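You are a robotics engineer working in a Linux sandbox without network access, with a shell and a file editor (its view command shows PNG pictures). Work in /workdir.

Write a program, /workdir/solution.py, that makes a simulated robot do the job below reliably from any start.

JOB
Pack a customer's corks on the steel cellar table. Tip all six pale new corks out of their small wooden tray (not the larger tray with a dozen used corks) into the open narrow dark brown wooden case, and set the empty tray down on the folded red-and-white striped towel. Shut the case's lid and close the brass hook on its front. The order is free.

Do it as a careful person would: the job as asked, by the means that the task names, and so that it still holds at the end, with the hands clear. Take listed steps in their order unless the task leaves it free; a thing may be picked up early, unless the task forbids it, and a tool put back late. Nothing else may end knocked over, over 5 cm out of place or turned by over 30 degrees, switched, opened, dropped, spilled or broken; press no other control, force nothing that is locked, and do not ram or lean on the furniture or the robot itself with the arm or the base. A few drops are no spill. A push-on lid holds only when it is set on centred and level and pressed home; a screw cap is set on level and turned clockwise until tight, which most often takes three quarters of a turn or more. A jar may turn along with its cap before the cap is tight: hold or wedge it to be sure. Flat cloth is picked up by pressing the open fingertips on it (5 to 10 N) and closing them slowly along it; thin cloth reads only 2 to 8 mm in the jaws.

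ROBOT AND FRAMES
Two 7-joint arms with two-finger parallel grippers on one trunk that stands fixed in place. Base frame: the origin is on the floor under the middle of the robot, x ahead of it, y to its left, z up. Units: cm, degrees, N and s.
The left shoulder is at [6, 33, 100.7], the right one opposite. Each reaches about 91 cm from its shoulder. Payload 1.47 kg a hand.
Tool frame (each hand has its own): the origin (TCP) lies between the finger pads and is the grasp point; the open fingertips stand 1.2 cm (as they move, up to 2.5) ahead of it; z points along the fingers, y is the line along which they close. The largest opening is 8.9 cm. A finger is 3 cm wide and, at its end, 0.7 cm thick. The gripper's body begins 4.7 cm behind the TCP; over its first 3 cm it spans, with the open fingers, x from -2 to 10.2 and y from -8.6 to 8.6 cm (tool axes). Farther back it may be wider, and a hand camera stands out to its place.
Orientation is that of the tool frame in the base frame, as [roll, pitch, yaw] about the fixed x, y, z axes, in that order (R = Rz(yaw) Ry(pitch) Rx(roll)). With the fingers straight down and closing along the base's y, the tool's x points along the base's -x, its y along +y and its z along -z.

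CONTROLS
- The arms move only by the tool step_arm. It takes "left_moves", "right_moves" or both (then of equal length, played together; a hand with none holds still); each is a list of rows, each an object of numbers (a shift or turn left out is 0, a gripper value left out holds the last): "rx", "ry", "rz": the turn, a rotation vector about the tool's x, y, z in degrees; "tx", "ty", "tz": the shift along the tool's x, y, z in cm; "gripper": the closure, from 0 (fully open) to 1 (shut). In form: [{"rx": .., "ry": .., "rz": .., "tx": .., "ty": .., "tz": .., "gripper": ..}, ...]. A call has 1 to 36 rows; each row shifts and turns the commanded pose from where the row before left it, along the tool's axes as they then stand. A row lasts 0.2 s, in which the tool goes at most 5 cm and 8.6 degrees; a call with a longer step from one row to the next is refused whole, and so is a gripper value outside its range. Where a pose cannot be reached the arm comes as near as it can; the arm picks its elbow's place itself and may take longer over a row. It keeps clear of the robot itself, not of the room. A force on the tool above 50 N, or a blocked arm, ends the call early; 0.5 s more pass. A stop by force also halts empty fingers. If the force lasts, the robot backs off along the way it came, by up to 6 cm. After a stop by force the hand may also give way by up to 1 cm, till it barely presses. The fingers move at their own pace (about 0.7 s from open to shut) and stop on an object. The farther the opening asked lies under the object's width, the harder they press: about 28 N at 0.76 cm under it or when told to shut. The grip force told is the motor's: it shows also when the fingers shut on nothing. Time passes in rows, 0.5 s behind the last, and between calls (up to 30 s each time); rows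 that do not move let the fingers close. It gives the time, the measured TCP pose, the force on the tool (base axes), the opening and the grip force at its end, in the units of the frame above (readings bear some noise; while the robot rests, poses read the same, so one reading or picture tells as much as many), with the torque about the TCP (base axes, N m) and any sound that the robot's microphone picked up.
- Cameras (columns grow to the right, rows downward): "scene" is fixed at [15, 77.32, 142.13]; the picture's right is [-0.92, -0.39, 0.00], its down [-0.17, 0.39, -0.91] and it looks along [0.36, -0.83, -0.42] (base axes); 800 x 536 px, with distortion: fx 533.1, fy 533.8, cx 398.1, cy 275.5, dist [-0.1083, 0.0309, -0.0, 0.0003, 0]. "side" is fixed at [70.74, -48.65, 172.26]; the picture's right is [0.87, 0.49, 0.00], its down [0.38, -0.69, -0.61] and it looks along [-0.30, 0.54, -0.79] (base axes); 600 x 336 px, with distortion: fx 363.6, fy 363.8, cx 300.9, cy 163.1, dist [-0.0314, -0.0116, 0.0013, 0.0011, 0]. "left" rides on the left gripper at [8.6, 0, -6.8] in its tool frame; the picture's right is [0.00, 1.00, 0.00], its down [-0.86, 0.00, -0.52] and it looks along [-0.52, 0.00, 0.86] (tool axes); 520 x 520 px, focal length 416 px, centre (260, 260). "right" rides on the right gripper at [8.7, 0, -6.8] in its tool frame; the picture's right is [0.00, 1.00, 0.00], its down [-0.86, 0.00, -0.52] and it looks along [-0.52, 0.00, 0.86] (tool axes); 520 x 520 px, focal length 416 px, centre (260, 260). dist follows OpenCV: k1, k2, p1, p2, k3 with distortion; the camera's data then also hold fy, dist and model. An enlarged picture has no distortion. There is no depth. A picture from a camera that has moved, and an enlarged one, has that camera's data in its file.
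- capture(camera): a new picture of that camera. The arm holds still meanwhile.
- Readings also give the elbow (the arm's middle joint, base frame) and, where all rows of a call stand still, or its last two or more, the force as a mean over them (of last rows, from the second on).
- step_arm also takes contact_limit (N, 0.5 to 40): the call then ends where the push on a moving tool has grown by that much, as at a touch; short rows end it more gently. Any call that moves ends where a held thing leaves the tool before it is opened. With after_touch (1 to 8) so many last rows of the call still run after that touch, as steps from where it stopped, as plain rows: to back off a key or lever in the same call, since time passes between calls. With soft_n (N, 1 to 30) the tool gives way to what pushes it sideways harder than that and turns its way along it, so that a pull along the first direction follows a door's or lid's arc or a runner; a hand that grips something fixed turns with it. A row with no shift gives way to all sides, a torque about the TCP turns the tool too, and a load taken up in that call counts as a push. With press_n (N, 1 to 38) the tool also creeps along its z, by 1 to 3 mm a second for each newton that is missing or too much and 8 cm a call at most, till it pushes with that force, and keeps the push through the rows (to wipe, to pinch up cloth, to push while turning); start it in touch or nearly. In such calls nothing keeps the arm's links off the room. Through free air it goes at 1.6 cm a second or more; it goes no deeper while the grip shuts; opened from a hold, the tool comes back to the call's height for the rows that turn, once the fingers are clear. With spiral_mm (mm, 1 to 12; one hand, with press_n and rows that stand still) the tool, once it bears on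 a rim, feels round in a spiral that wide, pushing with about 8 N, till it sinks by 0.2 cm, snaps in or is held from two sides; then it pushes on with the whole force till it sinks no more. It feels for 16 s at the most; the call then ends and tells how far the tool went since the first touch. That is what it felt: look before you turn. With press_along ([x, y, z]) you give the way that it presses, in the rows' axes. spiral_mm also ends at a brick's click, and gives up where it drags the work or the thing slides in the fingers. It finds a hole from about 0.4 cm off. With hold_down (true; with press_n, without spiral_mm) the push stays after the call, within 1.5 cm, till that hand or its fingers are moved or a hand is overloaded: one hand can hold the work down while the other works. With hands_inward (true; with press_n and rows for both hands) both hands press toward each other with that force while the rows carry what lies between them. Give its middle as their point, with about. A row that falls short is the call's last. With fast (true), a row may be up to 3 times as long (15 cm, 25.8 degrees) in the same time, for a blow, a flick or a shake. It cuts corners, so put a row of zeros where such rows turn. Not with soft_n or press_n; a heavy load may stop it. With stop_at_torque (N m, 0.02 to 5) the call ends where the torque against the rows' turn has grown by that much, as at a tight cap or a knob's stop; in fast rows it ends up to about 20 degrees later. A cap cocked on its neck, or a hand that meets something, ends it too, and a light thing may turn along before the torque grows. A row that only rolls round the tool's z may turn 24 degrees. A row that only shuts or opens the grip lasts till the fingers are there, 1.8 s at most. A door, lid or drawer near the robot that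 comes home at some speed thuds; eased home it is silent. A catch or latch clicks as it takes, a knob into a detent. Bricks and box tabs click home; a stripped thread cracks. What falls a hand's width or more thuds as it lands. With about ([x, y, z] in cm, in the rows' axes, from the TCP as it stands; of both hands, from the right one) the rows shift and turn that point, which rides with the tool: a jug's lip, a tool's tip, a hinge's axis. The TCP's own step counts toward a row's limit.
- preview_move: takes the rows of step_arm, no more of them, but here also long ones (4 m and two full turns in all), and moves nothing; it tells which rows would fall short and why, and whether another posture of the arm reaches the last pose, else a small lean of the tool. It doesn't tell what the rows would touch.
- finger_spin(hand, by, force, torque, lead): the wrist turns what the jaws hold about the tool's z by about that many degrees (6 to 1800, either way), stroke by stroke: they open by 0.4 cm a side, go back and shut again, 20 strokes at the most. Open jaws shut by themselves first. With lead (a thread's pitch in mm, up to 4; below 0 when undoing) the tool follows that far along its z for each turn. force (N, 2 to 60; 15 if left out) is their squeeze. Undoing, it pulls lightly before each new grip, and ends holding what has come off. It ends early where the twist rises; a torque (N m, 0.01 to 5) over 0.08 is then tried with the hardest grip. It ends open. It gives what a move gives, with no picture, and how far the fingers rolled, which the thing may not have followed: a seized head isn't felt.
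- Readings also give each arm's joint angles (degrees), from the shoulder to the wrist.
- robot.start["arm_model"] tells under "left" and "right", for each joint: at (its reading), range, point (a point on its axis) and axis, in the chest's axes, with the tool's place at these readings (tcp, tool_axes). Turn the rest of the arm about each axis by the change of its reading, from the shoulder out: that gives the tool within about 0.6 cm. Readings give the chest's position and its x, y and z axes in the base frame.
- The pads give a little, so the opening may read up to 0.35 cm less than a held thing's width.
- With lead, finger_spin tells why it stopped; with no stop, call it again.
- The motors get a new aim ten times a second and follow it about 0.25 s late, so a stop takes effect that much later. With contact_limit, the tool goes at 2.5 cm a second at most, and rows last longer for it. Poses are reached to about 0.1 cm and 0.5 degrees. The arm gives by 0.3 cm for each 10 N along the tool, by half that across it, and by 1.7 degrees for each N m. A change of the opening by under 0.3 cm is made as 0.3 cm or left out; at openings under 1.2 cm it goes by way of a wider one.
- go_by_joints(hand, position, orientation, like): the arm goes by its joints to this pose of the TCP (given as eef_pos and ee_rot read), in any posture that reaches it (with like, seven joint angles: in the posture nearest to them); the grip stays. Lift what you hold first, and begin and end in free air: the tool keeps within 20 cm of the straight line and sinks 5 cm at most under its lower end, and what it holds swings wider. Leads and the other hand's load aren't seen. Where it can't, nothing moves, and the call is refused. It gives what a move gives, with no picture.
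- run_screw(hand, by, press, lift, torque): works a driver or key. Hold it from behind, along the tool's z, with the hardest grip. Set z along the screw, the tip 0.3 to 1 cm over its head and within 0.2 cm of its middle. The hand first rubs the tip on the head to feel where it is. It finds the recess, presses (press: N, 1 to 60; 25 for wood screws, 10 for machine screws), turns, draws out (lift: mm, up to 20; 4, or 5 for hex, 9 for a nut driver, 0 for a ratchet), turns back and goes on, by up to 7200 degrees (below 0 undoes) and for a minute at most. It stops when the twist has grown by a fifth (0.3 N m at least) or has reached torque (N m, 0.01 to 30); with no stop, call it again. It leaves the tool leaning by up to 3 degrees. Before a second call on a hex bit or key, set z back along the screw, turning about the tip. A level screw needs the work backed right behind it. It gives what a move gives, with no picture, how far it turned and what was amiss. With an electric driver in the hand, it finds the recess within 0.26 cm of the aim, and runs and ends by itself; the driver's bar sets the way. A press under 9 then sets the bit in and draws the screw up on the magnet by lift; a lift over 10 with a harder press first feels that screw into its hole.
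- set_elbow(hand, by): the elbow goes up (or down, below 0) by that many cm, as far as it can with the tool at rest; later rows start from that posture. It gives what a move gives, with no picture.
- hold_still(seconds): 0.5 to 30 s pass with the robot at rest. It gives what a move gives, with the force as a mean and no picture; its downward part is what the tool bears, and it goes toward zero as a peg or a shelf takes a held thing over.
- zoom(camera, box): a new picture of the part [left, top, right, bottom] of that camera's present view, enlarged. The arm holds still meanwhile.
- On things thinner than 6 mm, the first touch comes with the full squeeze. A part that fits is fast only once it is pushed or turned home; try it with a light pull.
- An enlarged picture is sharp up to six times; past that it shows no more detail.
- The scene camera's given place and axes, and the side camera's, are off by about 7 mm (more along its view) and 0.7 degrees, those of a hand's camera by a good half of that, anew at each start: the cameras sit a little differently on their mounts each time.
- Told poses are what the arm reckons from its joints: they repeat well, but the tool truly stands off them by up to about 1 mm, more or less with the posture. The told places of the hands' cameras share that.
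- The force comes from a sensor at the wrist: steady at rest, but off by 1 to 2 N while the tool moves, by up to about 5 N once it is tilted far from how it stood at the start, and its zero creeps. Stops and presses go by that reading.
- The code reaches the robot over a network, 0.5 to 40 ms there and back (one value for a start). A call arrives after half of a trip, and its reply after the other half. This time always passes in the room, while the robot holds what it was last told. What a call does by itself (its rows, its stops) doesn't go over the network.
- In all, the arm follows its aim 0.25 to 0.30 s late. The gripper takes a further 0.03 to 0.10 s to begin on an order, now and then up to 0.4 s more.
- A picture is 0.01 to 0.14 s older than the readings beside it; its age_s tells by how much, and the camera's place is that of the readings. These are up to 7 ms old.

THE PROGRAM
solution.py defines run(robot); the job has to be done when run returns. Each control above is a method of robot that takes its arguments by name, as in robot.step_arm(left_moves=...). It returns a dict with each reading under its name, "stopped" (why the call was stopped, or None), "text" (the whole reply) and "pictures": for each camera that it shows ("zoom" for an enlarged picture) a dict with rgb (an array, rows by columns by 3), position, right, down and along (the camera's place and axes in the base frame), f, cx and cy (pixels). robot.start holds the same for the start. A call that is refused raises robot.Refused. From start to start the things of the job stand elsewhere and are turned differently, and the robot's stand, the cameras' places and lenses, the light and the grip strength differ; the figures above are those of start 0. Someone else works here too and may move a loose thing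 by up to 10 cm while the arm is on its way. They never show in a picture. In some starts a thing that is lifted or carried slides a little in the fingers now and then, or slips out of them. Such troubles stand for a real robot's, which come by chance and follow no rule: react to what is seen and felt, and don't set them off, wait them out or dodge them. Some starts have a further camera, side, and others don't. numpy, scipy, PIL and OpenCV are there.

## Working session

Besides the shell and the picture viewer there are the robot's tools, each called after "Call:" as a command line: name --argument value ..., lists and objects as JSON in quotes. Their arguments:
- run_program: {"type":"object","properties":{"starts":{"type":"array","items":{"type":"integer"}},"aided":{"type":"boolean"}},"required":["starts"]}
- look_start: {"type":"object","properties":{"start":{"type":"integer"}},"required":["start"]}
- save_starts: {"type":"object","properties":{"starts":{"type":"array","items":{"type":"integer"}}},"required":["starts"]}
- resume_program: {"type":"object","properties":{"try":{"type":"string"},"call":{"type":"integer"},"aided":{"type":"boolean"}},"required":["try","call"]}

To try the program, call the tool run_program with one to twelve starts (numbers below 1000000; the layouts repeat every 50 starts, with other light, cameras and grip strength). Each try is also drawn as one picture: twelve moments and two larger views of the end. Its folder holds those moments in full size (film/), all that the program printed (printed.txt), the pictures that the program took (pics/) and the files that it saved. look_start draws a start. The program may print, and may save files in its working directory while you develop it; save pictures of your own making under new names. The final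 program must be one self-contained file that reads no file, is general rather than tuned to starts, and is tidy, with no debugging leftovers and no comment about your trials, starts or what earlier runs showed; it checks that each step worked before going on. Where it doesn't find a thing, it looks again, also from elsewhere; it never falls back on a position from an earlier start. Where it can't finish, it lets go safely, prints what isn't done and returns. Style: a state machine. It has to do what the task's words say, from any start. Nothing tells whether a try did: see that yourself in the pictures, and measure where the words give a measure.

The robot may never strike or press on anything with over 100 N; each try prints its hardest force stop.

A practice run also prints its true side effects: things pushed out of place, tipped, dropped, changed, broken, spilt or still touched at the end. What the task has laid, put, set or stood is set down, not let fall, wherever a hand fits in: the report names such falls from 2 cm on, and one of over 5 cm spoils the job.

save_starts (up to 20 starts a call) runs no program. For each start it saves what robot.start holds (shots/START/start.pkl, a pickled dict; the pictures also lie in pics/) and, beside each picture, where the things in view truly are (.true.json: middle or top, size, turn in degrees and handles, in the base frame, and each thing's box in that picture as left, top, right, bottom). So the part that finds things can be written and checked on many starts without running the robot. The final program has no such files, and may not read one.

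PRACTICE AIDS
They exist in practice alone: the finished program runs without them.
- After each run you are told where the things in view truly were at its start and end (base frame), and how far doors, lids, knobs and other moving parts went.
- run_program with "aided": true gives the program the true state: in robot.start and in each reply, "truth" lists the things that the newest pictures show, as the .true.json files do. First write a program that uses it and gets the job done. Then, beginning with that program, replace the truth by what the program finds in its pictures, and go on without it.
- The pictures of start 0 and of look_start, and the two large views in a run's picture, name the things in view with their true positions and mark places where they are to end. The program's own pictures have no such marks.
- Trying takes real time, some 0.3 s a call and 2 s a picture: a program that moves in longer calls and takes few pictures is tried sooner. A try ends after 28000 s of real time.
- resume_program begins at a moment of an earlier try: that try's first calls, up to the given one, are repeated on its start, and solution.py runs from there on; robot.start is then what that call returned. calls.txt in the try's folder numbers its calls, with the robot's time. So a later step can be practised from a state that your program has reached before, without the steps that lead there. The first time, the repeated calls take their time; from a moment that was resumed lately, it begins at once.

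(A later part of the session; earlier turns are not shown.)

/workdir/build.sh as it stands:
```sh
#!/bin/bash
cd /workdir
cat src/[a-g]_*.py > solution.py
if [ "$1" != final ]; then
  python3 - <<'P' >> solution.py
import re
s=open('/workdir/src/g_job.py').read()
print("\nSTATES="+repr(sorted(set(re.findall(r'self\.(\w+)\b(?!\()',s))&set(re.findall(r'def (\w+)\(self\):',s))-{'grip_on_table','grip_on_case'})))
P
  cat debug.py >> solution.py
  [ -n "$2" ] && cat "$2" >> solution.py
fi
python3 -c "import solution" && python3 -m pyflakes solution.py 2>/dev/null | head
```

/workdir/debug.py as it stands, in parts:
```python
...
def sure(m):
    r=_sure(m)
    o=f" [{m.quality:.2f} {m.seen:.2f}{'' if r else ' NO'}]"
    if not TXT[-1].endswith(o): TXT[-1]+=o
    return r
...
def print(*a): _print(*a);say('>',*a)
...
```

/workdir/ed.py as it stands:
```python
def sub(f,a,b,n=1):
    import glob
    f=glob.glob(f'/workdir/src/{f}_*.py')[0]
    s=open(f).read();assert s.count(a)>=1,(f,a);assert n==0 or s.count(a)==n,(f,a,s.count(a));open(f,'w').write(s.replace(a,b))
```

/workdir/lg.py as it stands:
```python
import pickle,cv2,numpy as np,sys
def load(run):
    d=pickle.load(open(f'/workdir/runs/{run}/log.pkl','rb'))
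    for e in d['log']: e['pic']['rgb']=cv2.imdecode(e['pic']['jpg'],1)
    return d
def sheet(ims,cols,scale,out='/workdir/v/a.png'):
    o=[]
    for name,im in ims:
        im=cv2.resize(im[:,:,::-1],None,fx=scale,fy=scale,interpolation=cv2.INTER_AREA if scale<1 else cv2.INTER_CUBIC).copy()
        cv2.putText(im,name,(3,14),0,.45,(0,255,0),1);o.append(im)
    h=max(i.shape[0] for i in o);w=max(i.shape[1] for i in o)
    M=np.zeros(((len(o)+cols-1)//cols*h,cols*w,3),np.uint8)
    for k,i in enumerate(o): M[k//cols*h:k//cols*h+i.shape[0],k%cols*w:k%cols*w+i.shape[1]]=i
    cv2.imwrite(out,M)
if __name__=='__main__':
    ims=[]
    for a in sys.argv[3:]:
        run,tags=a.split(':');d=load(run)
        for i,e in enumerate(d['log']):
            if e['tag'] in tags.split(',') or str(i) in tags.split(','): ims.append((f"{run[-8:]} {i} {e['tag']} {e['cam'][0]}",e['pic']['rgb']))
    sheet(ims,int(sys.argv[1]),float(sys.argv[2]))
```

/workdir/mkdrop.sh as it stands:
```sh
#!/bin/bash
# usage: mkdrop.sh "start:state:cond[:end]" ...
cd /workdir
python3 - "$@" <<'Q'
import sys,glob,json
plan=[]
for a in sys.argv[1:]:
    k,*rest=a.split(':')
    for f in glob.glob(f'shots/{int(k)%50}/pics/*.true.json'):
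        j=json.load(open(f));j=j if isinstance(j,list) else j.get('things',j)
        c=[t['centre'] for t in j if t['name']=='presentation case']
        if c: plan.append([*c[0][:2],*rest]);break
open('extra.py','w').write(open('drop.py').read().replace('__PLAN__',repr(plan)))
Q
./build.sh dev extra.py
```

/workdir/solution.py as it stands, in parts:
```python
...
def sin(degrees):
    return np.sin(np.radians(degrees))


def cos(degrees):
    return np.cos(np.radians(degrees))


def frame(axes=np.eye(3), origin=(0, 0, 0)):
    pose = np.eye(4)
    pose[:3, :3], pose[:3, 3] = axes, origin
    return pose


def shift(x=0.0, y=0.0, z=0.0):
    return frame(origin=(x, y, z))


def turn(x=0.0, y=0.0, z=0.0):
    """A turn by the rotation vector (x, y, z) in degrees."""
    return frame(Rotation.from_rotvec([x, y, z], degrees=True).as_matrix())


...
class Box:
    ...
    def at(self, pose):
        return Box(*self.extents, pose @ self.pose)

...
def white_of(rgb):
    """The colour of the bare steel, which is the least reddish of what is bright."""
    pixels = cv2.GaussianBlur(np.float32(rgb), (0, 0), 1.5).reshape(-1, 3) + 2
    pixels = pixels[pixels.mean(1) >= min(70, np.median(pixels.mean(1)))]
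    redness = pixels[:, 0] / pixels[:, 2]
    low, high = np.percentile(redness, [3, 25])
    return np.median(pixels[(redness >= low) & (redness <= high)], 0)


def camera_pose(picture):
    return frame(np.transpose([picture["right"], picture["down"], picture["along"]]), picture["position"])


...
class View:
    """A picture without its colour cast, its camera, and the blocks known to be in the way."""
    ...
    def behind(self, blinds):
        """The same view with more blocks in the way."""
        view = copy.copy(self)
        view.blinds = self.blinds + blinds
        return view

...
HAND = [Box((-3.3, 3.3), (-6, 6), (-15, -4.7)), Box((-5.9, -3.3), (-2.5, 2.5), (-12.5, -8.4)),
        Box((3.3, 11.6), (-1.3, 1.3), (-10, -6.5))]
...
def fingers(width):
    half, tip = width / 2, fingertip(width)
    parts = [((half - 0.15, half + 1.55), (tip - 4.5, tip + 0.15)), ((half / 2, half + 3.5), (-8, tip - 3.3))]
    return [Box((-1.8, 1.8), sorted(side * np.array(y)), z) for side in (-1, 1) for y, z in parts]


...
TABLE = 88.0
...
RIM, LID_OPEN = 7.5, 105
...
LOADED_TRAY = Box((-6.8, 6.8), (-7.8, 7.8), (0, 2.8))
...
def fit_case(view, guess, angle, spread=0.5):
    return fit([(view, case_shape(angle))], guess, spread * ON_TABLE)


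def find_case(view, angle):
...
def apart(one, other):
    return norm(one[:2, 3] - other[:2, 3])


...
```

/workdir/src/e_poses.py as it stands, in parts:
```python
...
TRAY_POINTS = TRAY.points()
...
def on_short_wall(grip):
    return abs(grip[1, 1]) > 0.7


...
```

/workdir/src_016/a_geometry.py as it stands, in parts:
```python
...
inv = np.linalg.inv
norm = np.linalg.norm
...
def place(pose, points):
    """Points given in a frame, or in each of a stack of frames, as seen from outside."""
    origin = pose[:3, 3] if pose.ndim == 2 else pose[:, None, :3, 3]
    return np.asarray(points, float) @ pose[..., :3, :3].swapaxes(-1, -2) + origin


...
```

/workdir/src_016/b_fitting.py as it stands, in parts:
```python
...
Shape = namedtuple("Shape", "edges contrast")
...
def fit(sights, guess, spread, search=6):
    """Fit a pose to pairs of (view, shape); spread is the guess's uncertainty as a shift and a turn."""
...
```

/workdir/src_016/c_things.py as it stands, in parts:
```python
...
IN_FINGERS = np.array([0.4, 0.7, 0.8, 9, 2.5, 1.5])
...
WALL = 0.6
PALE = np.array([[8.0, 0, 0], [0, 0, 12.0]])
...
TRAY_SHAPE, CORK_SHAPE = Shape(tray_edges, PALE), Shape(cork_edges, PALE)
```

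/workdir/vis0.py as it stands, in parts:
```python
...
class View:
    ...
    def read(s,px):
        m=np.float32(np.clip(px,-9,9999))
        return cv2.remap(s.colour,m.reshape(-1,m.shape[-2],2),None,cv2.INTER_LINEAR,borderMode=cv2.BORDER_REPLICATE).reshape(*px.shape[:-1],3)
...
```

```bash
cd /workdir && python3 - <<'E'
from ed import sub
sub('g','''        """Find how the tray lies in the fingers by now."""
        spread = IN_FINGERS[[1, 0, 2, 4, 3, 5]] if on_short_wall(arm.grip) else IN_FINGERS
        match = fit([(view, TRAY_SHAPE)], arm.load, spread, search=9)
        if sure(match):
            arm.grip = inv(match.pose) @ arm.pose
''','''        """Find how the tray lies in the fingers by now; a view of a part of it only tells of a clear slide."""
        spread = IN_FINGERS[[1, 0, 2, 4, 3, 5]] if on_short_wall(arm.grip) else IN_FINGERS
        match = fit([(view, TRAY_SHAPE)], arm.load, spread, search=9)
        slide = norm(place(match.pose, TRAY_POINTS) - place(arm.load, TRAY_POINTS), axis=1).max()
        if sure(match) and (match.seen > 0.55 or slide > 1.2):
            arm.grip = inv(match.pose) @ arm.pose
''')
sub('g','''held = [arm.load for arm in self.arms if arm.grip is not None]''','''held = [arm.load for arm in self.arms if arm.held == WALL]''')
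sub('c','''Shape(cork_edges, PALE)


''','''Shape(cork_edges, PALE)
''')
E
tail -c 200 src/c_things.py | cat -A | tail -4; grep -l MOVED runs/*/debug.txt | head -30; ./mkdrop.sh "12:carry:y>-14" "27:none:0" "20:none:0" "22:none:0" "14:none:0" "25:none:0"
```

```text
    return np.vstack(edges)$
$
$
TRAY_SHAPE, CORK_SHAPE = Shape(tray_edges, PALE), Shape(cork_edges, PALE)$
runs/014_start17/debug.txt
runs/015_start18/debug.txt
runs/015_start21/debug.txt
runs/017_start12/debug.txt
```

Call:
run_program --starts '[12,77,70,72,64,75]' --aided true

```text
start 12: the program ran to its end; ended at 1349 s after 701 calls; force stops 0; side effects: none; picture: runs/018_start12/film.png
truly, at the start (base frame, cm): cork tray middle [63.5, -19.0, 89.1], turned 180.0 degrees; presentation case middle [63.5, 3.0, 91.7], turned -90.0 degrees; new cork middle [68.0, -16.2, 90.8], turned 130.0 degrees; new cork middle [63.5, -16.2, 90.8], turned -177.0 degrees; new cork middle [59.0, -16.2, 90.8], turned -124.0 degrees; new cork middle [68.0, -21.8, 90.8], turned 165.0 degrees; new cork middle [63.5, -21.8, 90.8], turned -99.0 degrees; new cork middle [59.0, -21.8, 90.8], turned 35.0 degrees; folded tea towel middle [63.5, 25.0, 88.8], turned 90.0 degrees; sommelier case lid middle [71.5, 2.9, 100.9], turned to 105.0 degrees (shut 0.0, open 105.0); sommelier case hook middle [57.0, 4.6, 92.6], turned to 70.0 degrees (shut 0.0, open 70.0)
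truly, at the end (base frame, cm): cork tray middle [63.2, 25.1, 90.8], turned -90.0 degrees; presentation case middle [64.2, 3.1, 91.7], turned -88.0 degrees; new cork middle [56.4, -7.5, 89.1], turned -73.0 degrees; new cork middle [47.7, -8.1, 89.1], turned -168.0 degrees; new cork middle [67.9, -1.2, 89.8], turned -178.0 degrees; new cork middle [56.0, -0.2, 89.1], turned -87.0 degrees; new cork middle [62.6, -1.3, 92.1], turned 2.0 degrees; new cork middle [62.7, -1.2, 89.8], turned 2.0 degrees; folded tea towel middle [63.5, 25.0, 88.8], turned 90.0 degrees; sommelier case lid middle [64.1, 3.1, 96.3], turned to -0.0 degrees (shut 0.0, open 105.0); sommelier case hook middle [57.6, 4.6, 92.6], turned to 70.0 degrees (shut 0.0, open 70.0); measuring jug middle [60.1, -38.8, 95.2], turned -92.0 degrees; cellar sample bottle middle [60.0, -55.0, 103.0], turned 90.0 degrees; cork mill front roller middle [88.3, -22.0, 106.4], turned to 0.0 degrees (shut 0.0, open 360.0)
truly, parts that move: sommelier case lid turns from 0 (shut) to 105 (open) degrees: 105 at the start, -0 to 105 on the way, -0 at the end; sommelier case hook turns from 0 (shut) to 70 (open) degrees: 70 at the start, 70 to 70 on the way, 70 at the end; cork mill front roller turns from 0 (shut) to 360 (open) degrees: 0 at the start, 0 to 0 on the way, 0 at the end; cork mill drawer slides from 0 (shut) to 120 (open) mm: 0 at the start, 0 to 0 on the way, 0 at the end; cork mill rear roller turns from 0 (shut) to 360 (open) degrees: 0 at the start, 0 to 0 on the way, 0 at the end; cork mill crank turns from 0 (shut) to 360 (open) degrees: 0 at the start, 0 to 0 on the way, 0 at the end
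carry: the right hand lost its hold
gather: the right arm fell short of its aim
gather: the right arm fell short of its aim
gather: the right arm fell short of its aim
gather: the right arm fell short of its aim
shut: the right arm was stopped: stopped in row 4 (right hand): the held thing left the tool; the commanded pose is now the measured one
survey: the right arm fell short of its aim
Not done: tip the corks into the case
Done: set the tray down on the towel
Not done: shut the lid
Not done: close the hook

start 77: the program ran to its end; ended at 143 s after 74 calls; force stops 0; side effects: none; picture: runs/018_start77/film.png
truly, at the start (base frame, cm): cork tray middle [54.0, -29.0, 89.1], turned 180.0 degrees; presentation case middle [54.0, -7.0, 91.7], turned -90.0 degrees; new cork middle [58.5, -26.2, 90.8], turned 130.0 degrees; new cork middle [54.0, -26.2, 90.8], turned -177.0 degrees; new cork middle [49.5, -26.2, 90.8], turned -124.0 degrees; new cork middle [58.5, -31.8, 90.8], turned 165.0 degrees; new cork middle [54.0, -31.8, 90.8], turned -99.0 degrees; new cork middle [49.5, -31.8, 90.8], turned 35.0 degrees; folded tea towel middle [54.0, 15.0, 88.8], turned 90.0 degrees; sommelier case lid middle [62.0, -7.1, 100.9], turned to 105.0 degrees (shut 0.0, open 105.0); sommelier case hook middle [47.5, -5.4, 92.6], turned to 70.0 degrees (shut 0.0, open 70.0)
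truly, at the end (base frame, cm): cork tray middle [53.5, 15.0, 90.8], turned -90.0 degrees; presentation case middle [54.0, -7.0, 91.7], turned -90.0 degrees; new cork middle [52.6, 3.5, 90.9], turned -105.0 degrees; new cork middle [57.3, -1.5, 89.8], turned -180.0 degrees; new cork middle [54.2, -3.8, 89.8], turned -125.0 degrees; new cork middle [55.3, 1.6, 89.8], turned 122.0 degrees; new cork middle [56.4, -8.7, 89.8], turned -95.0 degrees; new cork middle [53.6, -11.9, 89.8], turned 158.0 degrees; folded tea towel middle [54.0, 15.0, 88.8], turned 90.0 degrees; sommelier case lid middle [54.0, -7.1, 96.3], turned to -0.0 degrees (shut 0.0, open 105.0); sommelier case hook middle [47.5, -6.5, 94.0], turned to 0.9 degrees (shut 0.0, open 70.0); used cork middle [80.5, 11.0, 90.8], turned -22.0 degrees
truly, parts that move: sommelier case lid turns from 0 (shut) to 105 (open) degrees: 105 at the start, -0 to 105 on the way, -0 at the end; sommelier case hook turns from 0 (shut) to 70 (open) degrees: 70 at the start, 0.9 to 70 on the way, 0.9 at the end; cork mill drawer slides from 0 (shut) to 120 (open) mm: 0 at the start, 0 to 0 on the way, 0 at the end; cork mill front roller turns from 0 (shut) to 360 (open) degrees: 0 at the start, 0 to 0 on the way, 0 at the end
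Done: tip the corks into the case
Done: set the tray down on the towel
Done: shut the lid
Done: close the hook

start 70: the program ran to its end; ended at 139 s after 74 calls; force stops 0; side effects: none; picture: runs/018_start70/film.png
truly, at the start (base frame, cm): cork tray middle [55.1, -19.0, 89.1], turned -180.0 degrees; presentation case middle [55.1, 3.0, 91.7], turned -90.0 degrees; new cork middle [59.6, -16.2, 90.8], turned 130.0 degrees; new cork middle [55.1, -16.2, 90.8], turned -177.0 degrees; new cork middle [50.6, -16.2, 90.8], turned -124.0 degrees; new cork middle [59.6, -21.8, 90.8], turned 165.0 degrees; new cork middle [55.1, -21.8, 90.8], turned -99.0 degrees; new cork middle [50.6, -21.8, 90.8], turned 35.0 degrees; folded tea towel middle [55.1, 25.0, 88.8], turned 90.0 degrees; sommelier case lid middle [63.1, 3.0, 100.9], turned to 105.0 degrees (shut 0.0, open 105.0); sommelier case hook middle [48.6, 4.6, 92.6], turned to 70.0 degrees (shut 0.0, open 70.0); measuring jug middle [51.6, -37.9, 95.2], turned -90.0 degrees
truly, at the end (base frame, cm): cork tray middle [54.6, 24.7, 90.8], turned -90.0 degrees; presentation case middle [55.1, 3.0, 91.7], turned -90.0 degrees; new cork middle [52.8, 10.4, 89.8], turned 4.0 degrees; new cork middle [57.5, 9.1, 89.8], turned -74.0 degrees; new cork middle [51.8, 0.0, 89.8], turned -174.0 degrees; new cork middle [56.7, 11.5, 89.8], turned -77.0 degrees; new cork middle [52.7, 6.6, 89.8], turned -100.0 degrees; new cork middle [58.7, 4.9, 89.9], turned -180.0 degrees; folded tea towel middle [55.1, 25.0, 88.8], turned 90.0 degrees; sommelier case lid middle [55.0, 2.9, 96.3], turned to -0.0 degrees (shut 0.0, open 105.0); sommelier case hook middle [48.6, 3.5, 94.1], turned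 to 0.0 degrees (shut 0.0, open 70.0); used cork middle [81.6, 21.0, 90.8], turned -22.0 degrees
truly, parts that move: sommelier case lid turns from 0 (shut) to 105 (open) degrees: 105 at the start, -0 to 105 on the way, -0 at the end; sommelier case hook turns from 0 (shut) to 70 (open) degrees: 70 at the start, -0 to 70 on the way, 0 at the end; cork mill drawer slides from 0 (shut) to 120 (open) mm: 0 at the start, 0 to 0 on the way, 0 at the end; cork mill front roller turns from 0 (shut) to 360 (open) degrees: 0 at the start, 0 to 0 on the way, 0 at the end
Done: tip the corks into the case
Done: set the tray down on the towel
Done: shut the lid
Done: close the hook

start 72: the program ran to its end; ended at 144 s after 74 calls; force stops 0; side effects: none; picture: runs/018_start72/film.png
truly, at the start (base frame, cm): cork tray middle [56.6, -24.0, 89.1], turned -180.0 degrees; presentation case middle [56.6, -2.0, 91.7], turned -90.0 degrees; new cork middle [61.1, -21.2, 90.8], turned 130.0 degrees; new cork middle [56.6, -21.2, 90.8], turned -177.0 degrees; new cork middle [52.1, -21.2, 90.8], turned -124.0 degrees; new cork middle [61.1, -26.8, 90.8], turned 165.0 degrees; new cork middle [56.6, -26.8, 90.8], turned -99.0 degrees; new cork middle [52.1, -26.8, 90.8], turned 35.0 degrees; folded tea towel middle [56.6, 20.0, 88.8], turned 90.0 degrees; sommelier case lid middle [64.6, -2.0, 100.9], turned to 105.0 degrees (shut 0.0, open 105.0); sommelier case hook middle [50.1, -0.4, 92.6], turned to 70.0 degrees (shut 0.0, open 70.0)
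truly, at the end (base frame, cm): cork tray middle [56.4, 20.4, 90.8], turned -82.0 degrees; presentation case middle [59.2, -2.1, 91.7], turned -82.0 degrees; new cork middle [61.0, 4.6, 90.6], turned -13.0 degrees; new cork middle [55.3, 5.0, 89.9], turned 29.0 degrees; new cork middle [63.2, -12.0, 89.8], turned 98.0 degrees; new cork middle [57.9, 7.9, 89.8], turned -93.0 degrees; new cork middle [60.7, 1.6, 89.8], turned 78.0 degrees; new cork middle [61.7, -3.5, 89.8], turned 67.0 degrees; folded tea towel middle [56.6, 20.0, 88.8], turned 90.0 degrees; sommelier case lid middle [59.1, -2.2, 96.3], turned to -0.0 degrees (shut 0.0, open 105.0); sommelier case hook middle [52.7, -2.5, 94.1], turned to 0.0 degrees (shut 0.0, open 70.0); used cork middle [83.1, 16.0, 90.8], turned -22.0 degrees
truly, parts that move: sommelier case lid turns from 0 (shut) to 105 (open) degrees: 105 at the start, -0 to 105 on the way, -0 at the end; sommelier case hook turns from 0 (shut) to 70 (open) degrees: 70 at the start, -0 to 70 on the way, 0 at the end; cork mill drawer slides from 0 (shut) to 120 (open) mm: 0 at the start, 0 to 0 on the way, 0 at the end; cork mill front roller turns from 0 (shut) to 360 (open) degrees: 0 at the start, 0 to 0 on the way, 0 at the end
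Done: tip the corks into the case
Done: set the tray down on the towel
Done: shut the lid
Done: close the hook

start 64: the program ran to its end; ended at 154 s after 81 calls; force stops 0; side effects: none; picture: runs/018_start64/film.png
truly, at the start (base frame, cm): cork tray middle [58.4, -17.8, 89.1], turned -179.0 degrees; presentation case middle [62.6, 3.0, 91.7], turned -90.0 degrees; new cork middle [62.9, -14.9, 90.8], turned 131.0 degrees; new cork middle [58.4, -15.0, 90.8], turned -176.0 degrees; new cork middle [53.9, -15.1, 90.8], turned -123.0 degrees; new cork middle [62.9, -20.5, 90.8], turned 166.0 degrees; new cork middle [58.4, -20.6, 90.8], turned -98.0 degrees; new cork middle [53.9, -20.7, 90.8], turned 36.0 degrees; folded tea towel middle [62.6, 25.0, 88.8], turned 90.0 degrees; sommelier case lid middle [70.6, 2.9, 100.9], turned to 105.0 degrees (shut 0.0, open 105.0); sommelier case hook middle [56.1, 4.6, 92.6], turned to 70.0 degrees (shut 0.0, open 70.0); measuring jug middle [59.1, -38.0, 95.2], turned -90.0 degrees
truly, at the end (base frame, cm): cork tray middle [62.0, 25.0, 90.8], turned -90.0 degrees; presentation case middle [62.7, 2.9, 91.7], turned -90.0 degrees; new cork middle [65.1, 13.5, 89.8], turned 90.0 degrees; new cork middle [65.0, 11.4, 91.0], turned -76.0 degrees; new cork middle [62.8, 6.0, 89.9], turned -98.0 degrees; new cork middle [63.6, 8.4, 89.8], turned -101.0 degrees; new cork middle [62.8, 2.3, 89.9], turned 148.0 degrees; new cork middle [64.6, 0.7, 90.9], turned 84.0 degrees; folded tea towel middle [62.6, 25.0, 88.8], turned 90.0 degrees; sommelier case lid middle [62.6, 2.8, 96.3], turned to -0.0 degrees (shut 0.0, open 105.0); sommelier case hook middle [56.1, 3.3, 94.1], turned to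 0.0 degrees (shut 0.0, open 70.0)
truly, parts that move: sommelier case lid turns from 0 (shut) to 105 (open) degrees: 105 at the start, -0 to 105 on the way, -0 at the end; sommelier case hook turns from 0 (shut) to 70 (open) degrees: 70 at the start, -0 to 70 on the way, 0 at the end; cork mill drawer slides from 0 (shut) to 120 (open) mm: 0 at the start, 0 to 0 on the way, 0 at the end; cork mill front roller turns from 0 (shut) to 360 (open) degrees: 0 at the start, 0 to 0 on the way, 0 at the end; cork mill rear roller turns from 0 (shut) to 360 (open) degrees: 0 at the start, 0 to 0 on the way, 0 at the end; cork mill crank turns from 0 (shut) to 360 (open) degrees: 0 at the start, 0 to 0 on the way, 0 at the end
Done: tip the corks into the case
Done: set the tray down on the towel
Done: shut the lid
Done: close the hook

start 75: the program ran to its end; ended at 155 s after 81 calls; force stops 0; side effects: none; picture: runs/018_start75/film.png
truly, at the start (base frame, cm): cork tray middle [53.2, -24.0, 89.1], turned 180.0 degrees; presentation case middle [53.2, -2.0, 91.7], turned -90.0 degrees; new cork middle [57.7, -21.2, 90.8], turned 130.0 degrees; new cork middle [53.2, -21.2, 90.8], turned -177.0 degrees; new cork middle [48.7, -21.2, 90.8], turned -124.0 degrees; new cork middle [57.7, -26.8, 90.8], turned 165.0 degrees; new cork middle [53.2, -26.8, 90.8], turned -99.0 degrees; new cork middle [48.7, -26.8, 90.8], turned 35.0 degrees; folded tea towel middle [53.2, 20.0, 88.8], turned 90.0 degrees; sommelier case lid middle [61.2, -2.1, 100.9], turned to 105.0 degrees (shut 0.0, open 105.0); sommelier case hook middle [46.7, -0.4, 92.6], turned to 70.0 degrees (shut 0.0, open 70.0); measuring jug middle [49.7, -43.0, 95.2], turned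 -90.0 degrees
truly, at the end (base frame, cm): cork tray middle [53.1, 19.9, 90.8], turned -90.0 degrees; presentation case middle [53.2, -2.1, 91.7], turned -90.0 degrees; new cork middle [52.7, 7.1, 89.8], turned -58.0 degrees; new cork middle [56.5, 7.4, 91.1], turned -57.0 degrees; new cork middle [49.8, -0.2, 89.8], turned -180.0 degrees; new cork middle [55.1, 2.8, 89.8], turned -105.0 degrees; new cork middle [56.5, -0.1, 90.9], turned -165.0 degrees; new cork middle [54.6, -4.5, 89.8], turned 90.0 degrees; folded tea towel middle [53.2, 20.0, 88.8], turned 90.0 degrees; sommelier case lid middle [53.2, -2.1, 96.3], turned to -0.0 degrees (shut 0.0, open 105.0); sommelier case hook middle [46.7, -1.6, 94.1], turned to 0.0 degrees (shut 0.0, open 70.0); used cork middle [79.7, 16.0, 90.8], turned -22.0 degrees
truly, parts that move: sommelier case lid turns from 0 (shut) to 105 (open) degrees: 105 at the start, -0 to 105 on the way, -0 at the end; sommelier case hook turns from 0 (shut) to 70 (open) degrees: 70 at the start, -0 to 70 on the way, 0 at the end; cork mill drawer slides from 0 (shut) to 120 (open) mm: 0 at the start, 0 to 0 on the way, 0 at the end; cork mill front roller turns from 0 (shut) to 360 (open) degrees: 0 at the start, 0 to 0 on the way, 0 at the end; cork mill rear roller turns from 0 (shut) to 360 (open) degrees: 0 at the start, 0 to 0 on the way, 0 at the end; haze meter power switch turns from 0 (shut) to 70 (open) degrees: 0 at the start, 0 to 0 on the way, 0 at the end
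Done: tip the corks into the case
Done: set the tray down on the towel
Done: shut the lid
Done: close the hook
```

```bash
cd /workdir && cat runs/018_start72/debug.txt | cut -c1-170; grep MOVED runs/01[45]*/debug.txt | cut -c1-200; sed -n '/^count/,$p' runs/018_start12/debug.txt | cut -c1-150 | head -120
```

```text
calibrate 0.0
  #0 r
  #1 r
  #2 l
  #3 l
survey 8.3
  #4 r
  #5 l [0.62 1.00] tray[0.2, 0.2, 0.2] [0.58 0.66] case[0.4, 0.4, -0.5] [0.00 -0.00 NO] towel FAIL [0.69 1.00] towel[-0.2, 0.4, 0.0]
pick 11.0
  #6 r [0.59 1.00] tray[0.1, 0.1, 0.1]
  #7 r [0.54 0.53] tray[0.0, 0.1, 0.1]
  #8 l [0.71 0.62] case[0.3, 0.1, 0.3]
carry 32.7
  #9 r [0.66 0.24]
  #10 l [0.75 0.54] case[0.3, 0.1, 0.2]
    r 48.9 [-0.4, 0.2, -1.4] 0.6  stopped in row 8 (right hand): the force on the tool changed by as muc
take 48.9
  #11 l [0.66 0.63]
  #12 l [0.70 0.46] tray[0.1, 0.2, -0.2]
pour 62.0
  #13 l [0.60 0.36]
  #14 r [0.49 0.67] case[10.7, 0.2, 0.2]
  #15 r  case MOVED [2.5, 0.0, 0.0] yaw 7 tilt 0 [0.62 0.47] case[0.1, -0.0, -0.1] [0.56 0.80]
    l 78.0 [0.4, -0.5, -1.2] 0.6 thud 
    l 83.0 [0.9, -0.8, -1.0] 0.6 thud 
set_down 88.1
  #16 l [0.86 0.35] [0.60 0.49] towel[-0.2, 0.4, 0.0]
    l 96.3 [0.7, -0.2, 0.0] 0.6  stopped in row 9 (left hand): the force on the tool changed by as much
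  #17 l [0.74 0.72] tray[-0.0, 0.3, -0.2]
count 100.0
  #18 r [0.54 0.97] case[0.1, -0.0, 0.2] corks 6
shut 103.8
  #19 r [0.64 0.44] case[0.1, 0.1, 0.6]
    r 122.1 [1.3, -0.4, 0.7] 3.17 thud 
hook 124.3
  #20 r [0.74 1.00]
  #21 r [0.74 0.23] case[0.1, 0.0, -0.4]
hook 139.3
  #22 r [0.78 0.99]
> Done: tip the corks into the case
> Done: set the tray down on the towel
> Done: shut the lid
> Done: close the hook
end 143.5 cpu 24
runs/014_start17/debug.txt:  #22 r  case MOVED [0.0, -0.4, 0.0] yaw 1 tilt 0 [0.88 0.95]
runs/015_start18/debug.txt:  #20 r  case MOVED [0.0, -0.4, 0.0] yaw 1 tilt 0 [0.84 0.99]
runs/015_start21/debug.txt:  #20 r  case MOVED [0.0, -0.4, 0.0] yaw 1 tilt 0 [0.86 1.00]
count 141.1
  #24 r [0.54 0.97] case[0.1, -0.5, -0.4] corks 0
gather 144.8
  #25 r
  #26 l [0.55 1.00] [0.57 1.00] [0.63 1.00] [0.52 1.00] [0.67 1.00] [0.58 1.00]
  !! fetch [-3.1, -22.5, 1.2]
  #27 r [0.58 1.00]
    r 173.1 [-0.1, 0.6, 1.2] 3.95  stopped in row 15 (right hand): the force on the tool changed by as mu
  #28 r
  #29 l [0.58 1.00] [0.65 1.00] [0.61 1.00] [0.69 1.00] [0.53 1.00] [0.59 1.00]
  !! fetch [-5.9, -28.6, 1.2]
  #30 r [0.71 1.00]
    r 196.8 [-0.2, 0.1, 0.4] 6.01  stopped in row 8 (right hand): the force on the tool changed by as muc
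  #31 r
  #32 l [0.58 1.00] [0.55 1.00] [0.61 1.00] [0.67 1.00] [0.53 1.00] [0.61 1.00]
  !! fetch [-5.9, -28.6, 1.2]
  #33 r [0.71 1.00]
    r 215.8 [-0.5, 0.4, 0.7] 6.01  stopped in row 7 (right hand): the force on the tool changed by as muc
  #34 r
  #35 l [0.57 1.00] [0.60 1.00] [0.64 1.00] [0.69 1.00] [0.55 1.00] [0.63 1.00]
  !! fetch [-14.4, -22.4, 1.2]
  #36 r [0.71 1.00]
    r 247.6 [0.0, 0.5, 0.7] 4.39  stopped in row 23 (right hand): the force on the tool changed by as mu
  #37 r
  #38 l [0.60 1.00] [0.67 1.00] [0.63 1.00] [0.49 1.00] [0.60 1.00] [0.03 1.00 NO]
  !! fetch [-1.2, -24.1, 1.2]
  #39 r [0.47 1.00]
    r 271.7 [-0.4, 0.5, 0.7] 4.0  stopped in row 16 (right hand): the force on the tool changed by as mu
  #40 r
  #41 l [0.59 1.00] [0.65 1.00] [0.58 1.00] [0.56 1.00] [0.59 1.00] [0.19 1.00 NO]
  !! fetch [-3.2, -22.5, 1.2]
  #42 r [0.60 1.00]
    r 304.7 [-0.4, 0.3, 0.9] 4.39  stopped in row 18 (right hand): the force on the tool changed by as mu
  #43 r
  #44 l [0.68 1.00] [0.59 1.00] [0.65 1.00] [0.55 1.00] [0.10 1.00 NO] [0.04 1.00 NO]
  !! fetch [-1.4, -24.6, 1.2]
  #45 r [0.67 1.00]
    r 327.2 [-0.4, 0.3, 0.3] 4.0  stopped in row 16 (right hand): the force on the tool changed by as mu
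  #46 r
  #47 l [0.60 1.00] [0.65 1.00] [0.68 1.00] [0.57 1.00] [0.19 1.00 NO] [0.11 1.00 NO]
  !! fetch [2.9, -21.8, 1.2]
  #48 r [0.72 1.00]
    r 354.1 [-0.3, -0.3, 0.9] 4.0  stopped in row 15 (right hand): the force on the tool changed by as mu
  #49 r
  #50 l [0.56 1.00] [0.61 1.00] [0.66 1.00] [0.63 1.00] [0.15 1.00 NO] [0.03 1.00 NO]
  !! fetch [2.9, -21.8, 1.2]
  #51 r [0.74 1.00]
    r 381.1 [-0.4, 0.6, 0.6] 5.95  stopped in row 16 (right hand): the force on the tool changed by as mu
  #52 r
  #53 l [0.65 1.00] [0.61 1.00] [0.65 1.00] [0.58 1.00] [0.18 1.00 NO] [0.06 1.00 NO]
  !! fetch [2.2, -25.5, 1.2]
  #54 r [0.64 1.00]
    r 406.5 [-0.2, 0.2, -0.2] 4.0  stopped in row 16 (right hand): the force on the tool changed by as mu
  #55 r
  #56 l [0.56 1.00] [0.67 1.00] [0.65 1.00] [0.57 1.00] [0.14 1.00 NO] [0.07 1.00 NO]
  !! fetch [-5.8, -28.6, 1.2]
  #57 r [0.77 1.00]
    r 445.3 [-0.1, 0.2, 0.5] 4.39  stopped in row 17 (right hand): the force on the tool changed by as mu
  #58 r
  #59 l [0.59 1.00] [0.65 1.00] [0.52 1.00] [0.14 1.00 NO] [0.03 1.00 NO]
  !! fetch [3.0, -21.8, 1.2]
  #60 r [0.75 1.00]
    r 464.4 [-0.2, 0.3, 0.6] 4.03  stopped in row 15 (right hand): the force on the tool changed by as mu
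  #61 r
  #62 l [0.56 1.00] [0.69 1.00] [0.55 1.00] [0.04 1.00 NO] [0.02 1.00 NO]
  !! fetch [2.3, -25.5, 1.2]
  #63 r [0.64 1.00]
    r 485.8 [-0.4, 0.0, 1.0] 6.03  stopped in row 16 (right hand): the force on the tool changed by as mu
  #64 r
  #65 l [0.58 1.00] [0.68 1.00] [0.58 1.00] [0.18 1.00 NO] [0.08 1.00 NO]
  !! fetch [-1.6, -24.6, 1.2]
  #66 r [0.71 1.00]
    r 506.8 [-0.5, 0.2, -0.2] 4.03  stopped in row 12 (right hand): the force on the tool changed by as mu
  #67 r
  #68 l [0.67 1.00] [0.54 1.00] [0.58 1.00] [0.20 1.00 NO] [0.10 1.00 NO]
  !! fetch [2.9, -21.8, 1.2]
  #69 r [0.71 1.00]
    r 532.9 [-0.6, 0.3, 0.3] 4.0  stopped in row 16 (right hand): the force on the tool changed by as mu
  #70 r
  #71 l [0.57 1.00] [0.62 1.00] [0.53 1.00] [0.15 1.00 NO] [0.08 1.00 NO]
  !! fetch [2.1, -25.6, 1.2]
  #72 r [0.54 1.00]
    r 556.7 [-0.4, -0.1, 0.9] 6.01  stopped in row 17 (right hand): the force on the tool changed by as mu
  #73 r
  #74 l [0.65 1.00] [0.55 1.00] [0.57 1.00] [0.13 1.00 NO] [0.10 1.00 NO]
  !! fetch [2.1, -25.6, 1.2]
  #75 r [0.50 1.00]
    r 576.1 [-0.6, 0.4, 0.0] 4.0  stopped in row 11 (right hand): the force on the tool changed by as mu
  #76 r
  #77 l [0.54 1.00] [0.64 1.00] [0.51 1.00] [0.12 1.00 NO] [0.20 1.00 NO]
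  !! fetch [2.8, -21.8, 1.2]
  #78 r [0.68 1.00]
    r 601.5 [-0.7, 0.0, 0.8] 3.95  stopped in row 17 (right hand): the force on the tool changed by as mu
  #79 r
  #80 l [0.54 1.00] [0.63 1.00] [0.62 1.00] [0.00 0.00 NO]
  !! fetch [2.1, -25.6, 1.2]
  #81 r [0.53 1.00]
    r 626.0 [-0.8, 0.0, 0.7] 6.03  stopped in row 16 (right hand): the force on the tool changed by as mu
  #82 r
  #83 l [0.56 1.00] [0.57 1.00] [0.61 1.00] [0.00 0.00 NO]
  !! fetch [-1.7, -24.6, 1.2]
  #84 r [0.63 1.00]
    r 647.3 [-0.5, 0.2, -0.2] 3.95  stopped in row 17 (right hand): the force on the tool changed by as mu
  #85 r
  #86 l [0.57 1.00] [0.59 1.00] [0.55 1.00] [0.00 0.00 NO]
  !! fetch [2.7, -21.8, 1.2]
  #87 r [0.68 1.00]
    r 670.0 [-0.7, 0.1, 0.7] 6.01  stopped in row 17 (right hand): the force on the tool changed by as mu
  #88 r
  #89 l [0.55 1.00] [0.59 1.00] [0.53 1.00] [0.00 0.00 NO]
  !! fetch [2.3, -25.6, 1.2]
  #90 r [0.53 1.00]
    r 689.8 [-1.4, -0.6, 1.5] 6.01  stopped in row 16 (right hand): the force on the tool changed by as mu
  #91 r
  #92 l [0.54 1.00] [0.58 1.00] [0.54 1.00] [0.00 0.00 NO]
  !! fetch [-1.7, -24.6, 1.2]
  #93 r [0.62 1.00]
    r 709.4 [-0.3, 0.0, -0.2] 6.01  stopped in row 17 (right hand): the force on the tool changed by as mu
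  !! Setback('the right arm fell short of its aim')
> gather: the right arm fell short of its aim
```

```bash
cd /workdir && python3 lg.py 4 0.6 018_start72:14,15 018_start77:14 018_start12:26,27,30,36,48; sed -n '88,112p' runs/018_start12/calls.txt | cut -c1-220; sed -n '/^count/,$p' runs/018_start12/debug.txt | cut -c1-150 | tail -75 | grep -v '^  #.. r$'
```

```text
88 181.0 s step_arm
89 181.0 s capture
90 181.1 s capture
91 186.5 s step_arm
92 186.5 s capture
93 193.3 s step_arm
94 196.8 s step_arm
95 197.8 s step_arm
96 204.3 s step_arm
97 205.5 s step_arm
98 205.6 s capture
99 205.6 s capture
100 210.5 s step_arm
101 210.5 s capture
102 212.4 s step_arm
103 215.8 s step_arm
104 216.8 s step_arm
105 219.2 s step_arm
106 220.3 s step_arm
107 220.4 s capture
108 220.4 s capture
109 225.0 s step_arm
110 225.0 s capture
111 228.6 s step_arm
112 235.6 s step_arm
  #238 l [0.63 1.00] [0.22 1.00 NO] [0.03 1.00 NO] [0.51 1.00] [0.04 0.21 NO]
  !! fetch [-8.0, -9.1, 1.2]
  #239 r [0.77 1.00]
  #240 r
  #241 l [0.60 1.00] [0.15 1.00 NO] [0.38 0.53 NO] [0.55 1.00]
  !! fetch [-7.8, -9.5, 1.2]
  #242 r [0.66 1.00]
  #243 r
  #244 l [0.63 1.00] [0.06 1.00 NO] [0.42 1.00] [0.12 0.29 NO]
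  !! fetch [-8.0, -9.1, 1.2]
  #245 r [0.68 1.00]
  #246 r
  #247 l [0.63 1.00] [0.13 1.00 NO] [0.07 1.00 NO] [0.33 0.50 NO] [0.53 1.00] [0.09 0.32 NO]
  !! fetch [-7.8, -9.6, 1.2]
  #248 r [0.73 1.00]
  #249 r
  #250 l [0.58 1.00] [0.21 1.00 NO] [0.37 0.53 NO] [0.46 1.00] [0.05 0.26 NO]
  !! fetch [-8.0, -9.2, 1.2]
  #251 r [0.76 1.00]
  #252 r
  #253 l [0.64 1.00] [0.14 1.00 NO] [0.07 1.00 NO] [0.56 1.00] [0.06 0.29 NO]
  !! fetch [-7.8, -9.5, 1.2]
  #254 r [0.66 1.00]
  #255 r
  #256 l [0.62 1.00] [0.00 0.00 NO] [0.53 1.00] [0.09 0.32 NO]
  !! fetch [-8.0, -9.1, 1.2]
  #257 r [0.73 1.00]
  #258 r
  #259 l [0.64 1.00] [0.17 1.00 NO] [0.03 1.00 NO] [0.50 1.00] [0.06 0.29 NO]
  !! fetch [-7.8, -9.5, 1.2]
  #260 r [0.70 1.00]
  #261 r
  #262 l [0.63 1.00] [0.05 1.00 NO] [0.56 1.00] [0.40 0.58 NO]
  !! fetch [-8.0, -9.1, 1.2]
  #263 r [0.69 1.00]
  #264 r
  #265 l [0.65 1.00] [0.15 1.00 NO] [0.52 1.00] [0.06 0.26 NO]
  !! fetch [-7.8, -9.6, 1.2]
  #266 r [0.68 1.00]
  #267 r
  #268 l [0.61 1.00] [0.20 1.00 NO] [0.54 1.00]
  !! fetch [-8.0, -9.1, 1.2]
  #269 r [0.72 1.00]
  #270 r
  #271 l [0.63 1.00] [0.08 1.00 NO] [0.55 1.00] [0.06 0.29 NO]
  !! fetch [-7.8, -9.6, 1.2]
  #272 r [0.70 1.00]
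  #273 r
  #274 l [0.53 1.00] [0.35 0.63 NO] [0.02 1.00 NO]
  !! fetch [-8.1, -9.1, 1.2]
  #275 r [0.76 1.00]
  #276 r
  #277 l [0.51 1.00] [0.41 0.74 NO] [0.00 0.00 NO]
  !! fetch [-8.3, -9.2, 2.2]
  #278 r [0.41 1.00 NO]
  #279 r
  #280 l [0.53 1.00] [0.40 0.74 NO] [0.00 0.00 NO]
shut 1316.9
  #281 r [0.65 0.41] case[0.2, -0.2, 0.7]
    r 1336.2 [-1.4, -0.4, 15.9] 3.48  
    r 1337.6 [-0.7, 0.4, -1.0] 3.28 thud stopped in row 4 (right hand): the held thing left the tool; the comma
  !! Setback('the right arm was stopped: stopped in row 4 (right hand): the held thing left the tool; the commanded pose is now the measured one')
> shut: the right arm was stopped: stopped in row 4 (right hand): the held thing left the tool; the commanded pose is now the measured one
recover 1337.6
survey 1339.7
  #282 r  case MOVED [0.6, 0.0, 0.0] yaw 2 tilt 0
  #283 l [0.40 0.41 NO] case FAIL [0.00 0.00 NO] case FAIL
  !! Setback('the right arm fell short of its aim')
> survey: the right arm fell short of its aim
recover 1349.4
> Not done: tip the corks into the case
> Done: set the tray down on the towel
> Not done: shut the lid
> Not done: close the hook
end 1349.4 cpu 204
```

View /workdir/v/a.png

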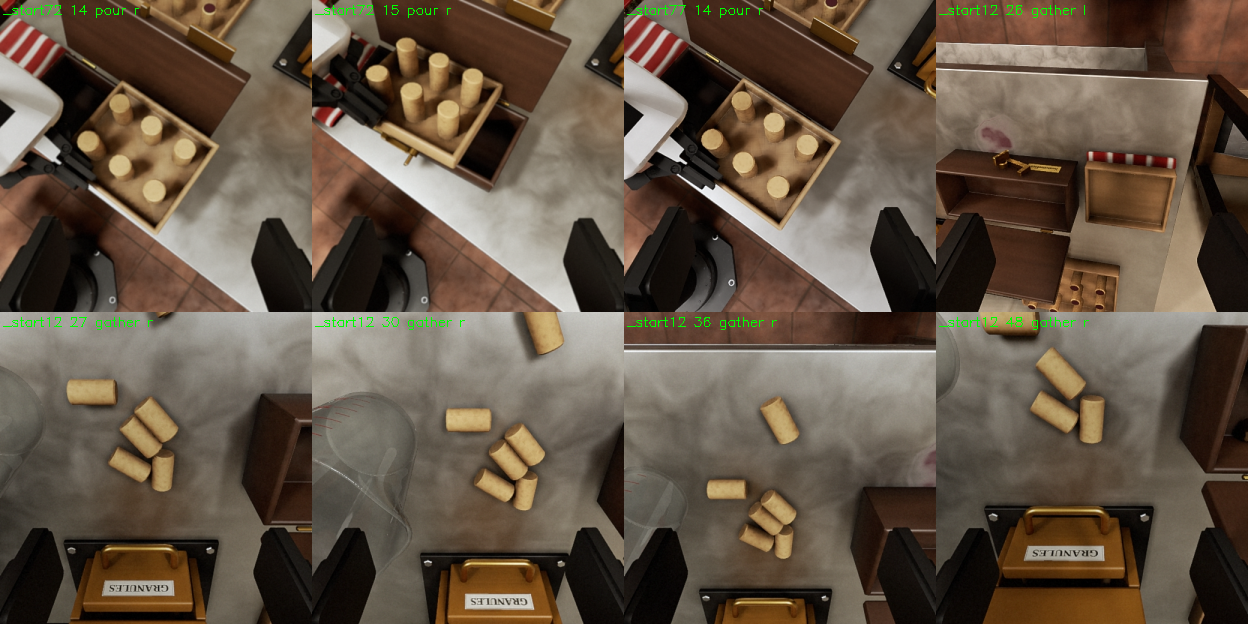

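```bash
cd /workdir && nproc && ./build.sh final && cat > t21.py <<'E'
import sys,glob,os,pickle,numpy as np
os.environ['OMP_NUM_THREADS']='1';os.environ['OPENBLAS_NUM_THREADS']='1'
from solution import *
from lg import load
from multiprocessing import Pool
cv2.setNumThreads(1)
def pose(read,side):
    return frame(Rotation.from_euler('xyz',read[side+'_ee_rot'],degrees=True).as_matrix(),read[side+'_eef_pos'])
def view_of(e):
    r=e['read'];cam=e['cam'];oth='left' if cam=='right' else 'right'
    bl=[b.at(pose(r,cam)) for b in fingers(r[cam+'_width'])]+[b.at(pose(r,oth)) for b in HAND+fingers(r[oth+'_width'])]
    return View(e['pic'],camera_pose(e['pic'])@e['mount'],e['white'],bl)
def past(v,e):
    held=[pose(e['read'],s)@inv(g) for s,g in zip(('left','right'),e['grips']) if g is not None]
    return v.behind([LOADED_TRAY.at(p) for p in held or [e['tray']] if p is not None])
def job(run):
    rng=np.random.default_rng(len(run));out=[]
    L=load(run)['log']
    for i,e in enumerate(L[:45]):
        t=[t for t in e['truth'] if t['name']=='presentation case']
        if not t or not(e['tag'] in('pick','carry') and e['cam']=='left' or e['tag'] in('pour','count') and e['cam']=='right'): continue
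        T=shift(*t[0]['centre'][:2],TABLE)@turn(z=t[0]['yaw']+90);v=past(view_of(e),e)
        d=lambda m:(round(m.quality,2),round(m.seen,2),round(apart(m.pose,T),1) if m.pose is not None else 99)
        f=find_case(v,LID_OPEN);k=fit_case(v,T@shift(*rng.normal(0,.2,2)),LID_OPEN);ks=[]
        for n in range(4):
            a=[90*rng.integers(4),rng.uniform(0,360)][n%2];r=rng.uniform(1.5,10)
            ks.append(d(fit_case(v,T@shift(r*cos(a),r*sin(a))@turn(z=rng.normal(0,3)*(n%2)),LID_OPEN)))
        out.append((run,i,e['tag'],d(k),d(f),ks))
    return out
if __name__=='__main__':
    runs=[os.path.basename(os.path.dirname(d)) for d in sorted(glob.glob('runs/01[4-8]_*/log.pkl'))]
    R=sum(Pool(4).map(job,runs),[]);pickle.dump(R,open('t21.pkl','wb'))
    for tag in('pick','carry','pour','count'):
        S=[r for r in R if r[2]==tag];print(tag,len(S),'known q',np.percentile([r[3][0] for r in S],[0,10,50]),'bad known',[r[:2]+r[3:5] for r in S if r[3][2]>.9])
        print('  found wrong',[(r[0][1:],r[1],r[3][:2],r[4]) for r in S if r[4][2]>1])
        print('  stale q',np.percentile([k[0] for r in S for k in r[5] if k[2]>1.2],[50,90,99,100]),'beats found',[(r[0][1:],r[1],k,r[4]) for r in S for k in r[5] if k[2]>1.2 and k[0]>r[4][0]-.03 and r[4][2]<1])
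E
time python3 t21.py 2>&1 | sed 's/np.float64//g; s/np.float32//g' | cut -c1-1500
```

```text
2
pick 45 known q [0.64 0.67 0.72] bad known []
  found wrong [('14_start17', 8, ((0.72), 0.64), (0, 0, 99))]
  stale q [0.33   0.43   0.4543 0.48  ] beats found []
carry 36 known q [0.69 0.71 0.75] bad known []
  found wrong [('14_start17', 9, ((0.76), 0.56), (0, 0, 99)), ('18_start75', 10, ((0.8), 0.55), (0, 0, 99))]
  stale q [0.27   0.44   0.4964 0.56  ] beats found []
pour 68 known q [0.52  0.56  0.635] bad known []
  found wrong [('14_start0', 17, ((0.65), 0.34), ((0.38), 0.6, (10.9))), ('14_start0', 24, ((0.61), 0.34), ((0.38), 0.6, (11.0))), ('14_start1', 12, ((0.57), 0.33), ((0.4), 0.62, (10.7))), ('14_start17', 14, ((0.67), 0.34), ((0.39), 0.6, (11.0))), ('14_start17', 15, ((0.62), 0.79), ((0.4), 0.71, (10.9))), ('14_start4', 14, ((0.67), 0.34), ((0.38), 0.62, (10.9))), ('14_start7', 12, ((0.99), 0.02), (0, 0, 99)), ('14_start8', 12, ((0.57), 0.32), ((0.46), 0.54, (11.0))), ('15_start18', 12, ((0.57), 0.34), ((0.4), 0.61, (11.2))), ('15_start21', 12, ((0.65), 0.35), ((0.41), 0.61, (11.0))), ('15_start23', 13, ((0.6), 0.79), ((0.39), 0.69, (11.4))), ('15_start28', 14, ((0.59), 0.36), ((0.44), 0.65, (10.9))), ('16_start22', 12, ((0.65), 0.34), ((0.37), 0.57, (11.3))), ('16_start7', 12, ((0.62), 0.57), ((0.38), 0.56, (11.3))), ('17_start11', 20, ((0.62), 0.34), ((0.42), 0.6, (11.0))), ('17_start11', 21, ((0.58), 0.79), ((0.4), 0.71, (10.9))), ('17_start12', 20, ((0.7), 0.34), ((0.42), 0.62, (11.2))), ('17_start12', 21, ((0.68), 0.8), ((0.39), 0.74, (11.1))), ('17_start13', 14, ((0.75), 0.34), ((0.45), 0.62, (11.4))), ('17_start27', 14, ((0.74), 0.34), ((0.43), 0.59, (11.3))), ('18_start12', 20, ((0.71), 0.33), ((0.42), 0.61, (11.2))), ('18_start12', 21, ((0.68), 0.79),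 ((0.43), 0.72, (11.1))), ('18_start64', 14, ((0.66), 0.32), ((0.46), 0.56, (11.7))), ('18_start70', 14, ((0.74), 0.33), ((0.48), 0.57, (11.7))), ('18_start72', 14, ((0.54), 0.34), ((0.49), 0.67, (10.7)))]
  stale q [0.2    0.33   0.3779 0.49  ] beats found []
count 30 known q [0.47  0.49  0.565] bad known []
  found wrong [('14_start4', 18, ((0.6), 0.96), (0, 0, 99)), ('15_start18', 16, ((0.54), 0.98), (0, 0, 99)), ('15_start23', 16, ((0.58), 0.95), (0, 0, 99)), ('15_start26', 16, ((0.6), 0.96), (0, 0, 99)), ('18_start12', 24, ((0.53), 0.97), (0, 0, 99)), ('18_start72', 18, ((0.54), 0.97), (0, 0, 99)), ('18_start75', 18, ((0.47), 0.96), (0, 0, 99))]
  stale q [0.335  0.4    0.4521 0.46  ] beats found []
real	3m15.283s
user	6m14.516s
sys	0m4.881s
```

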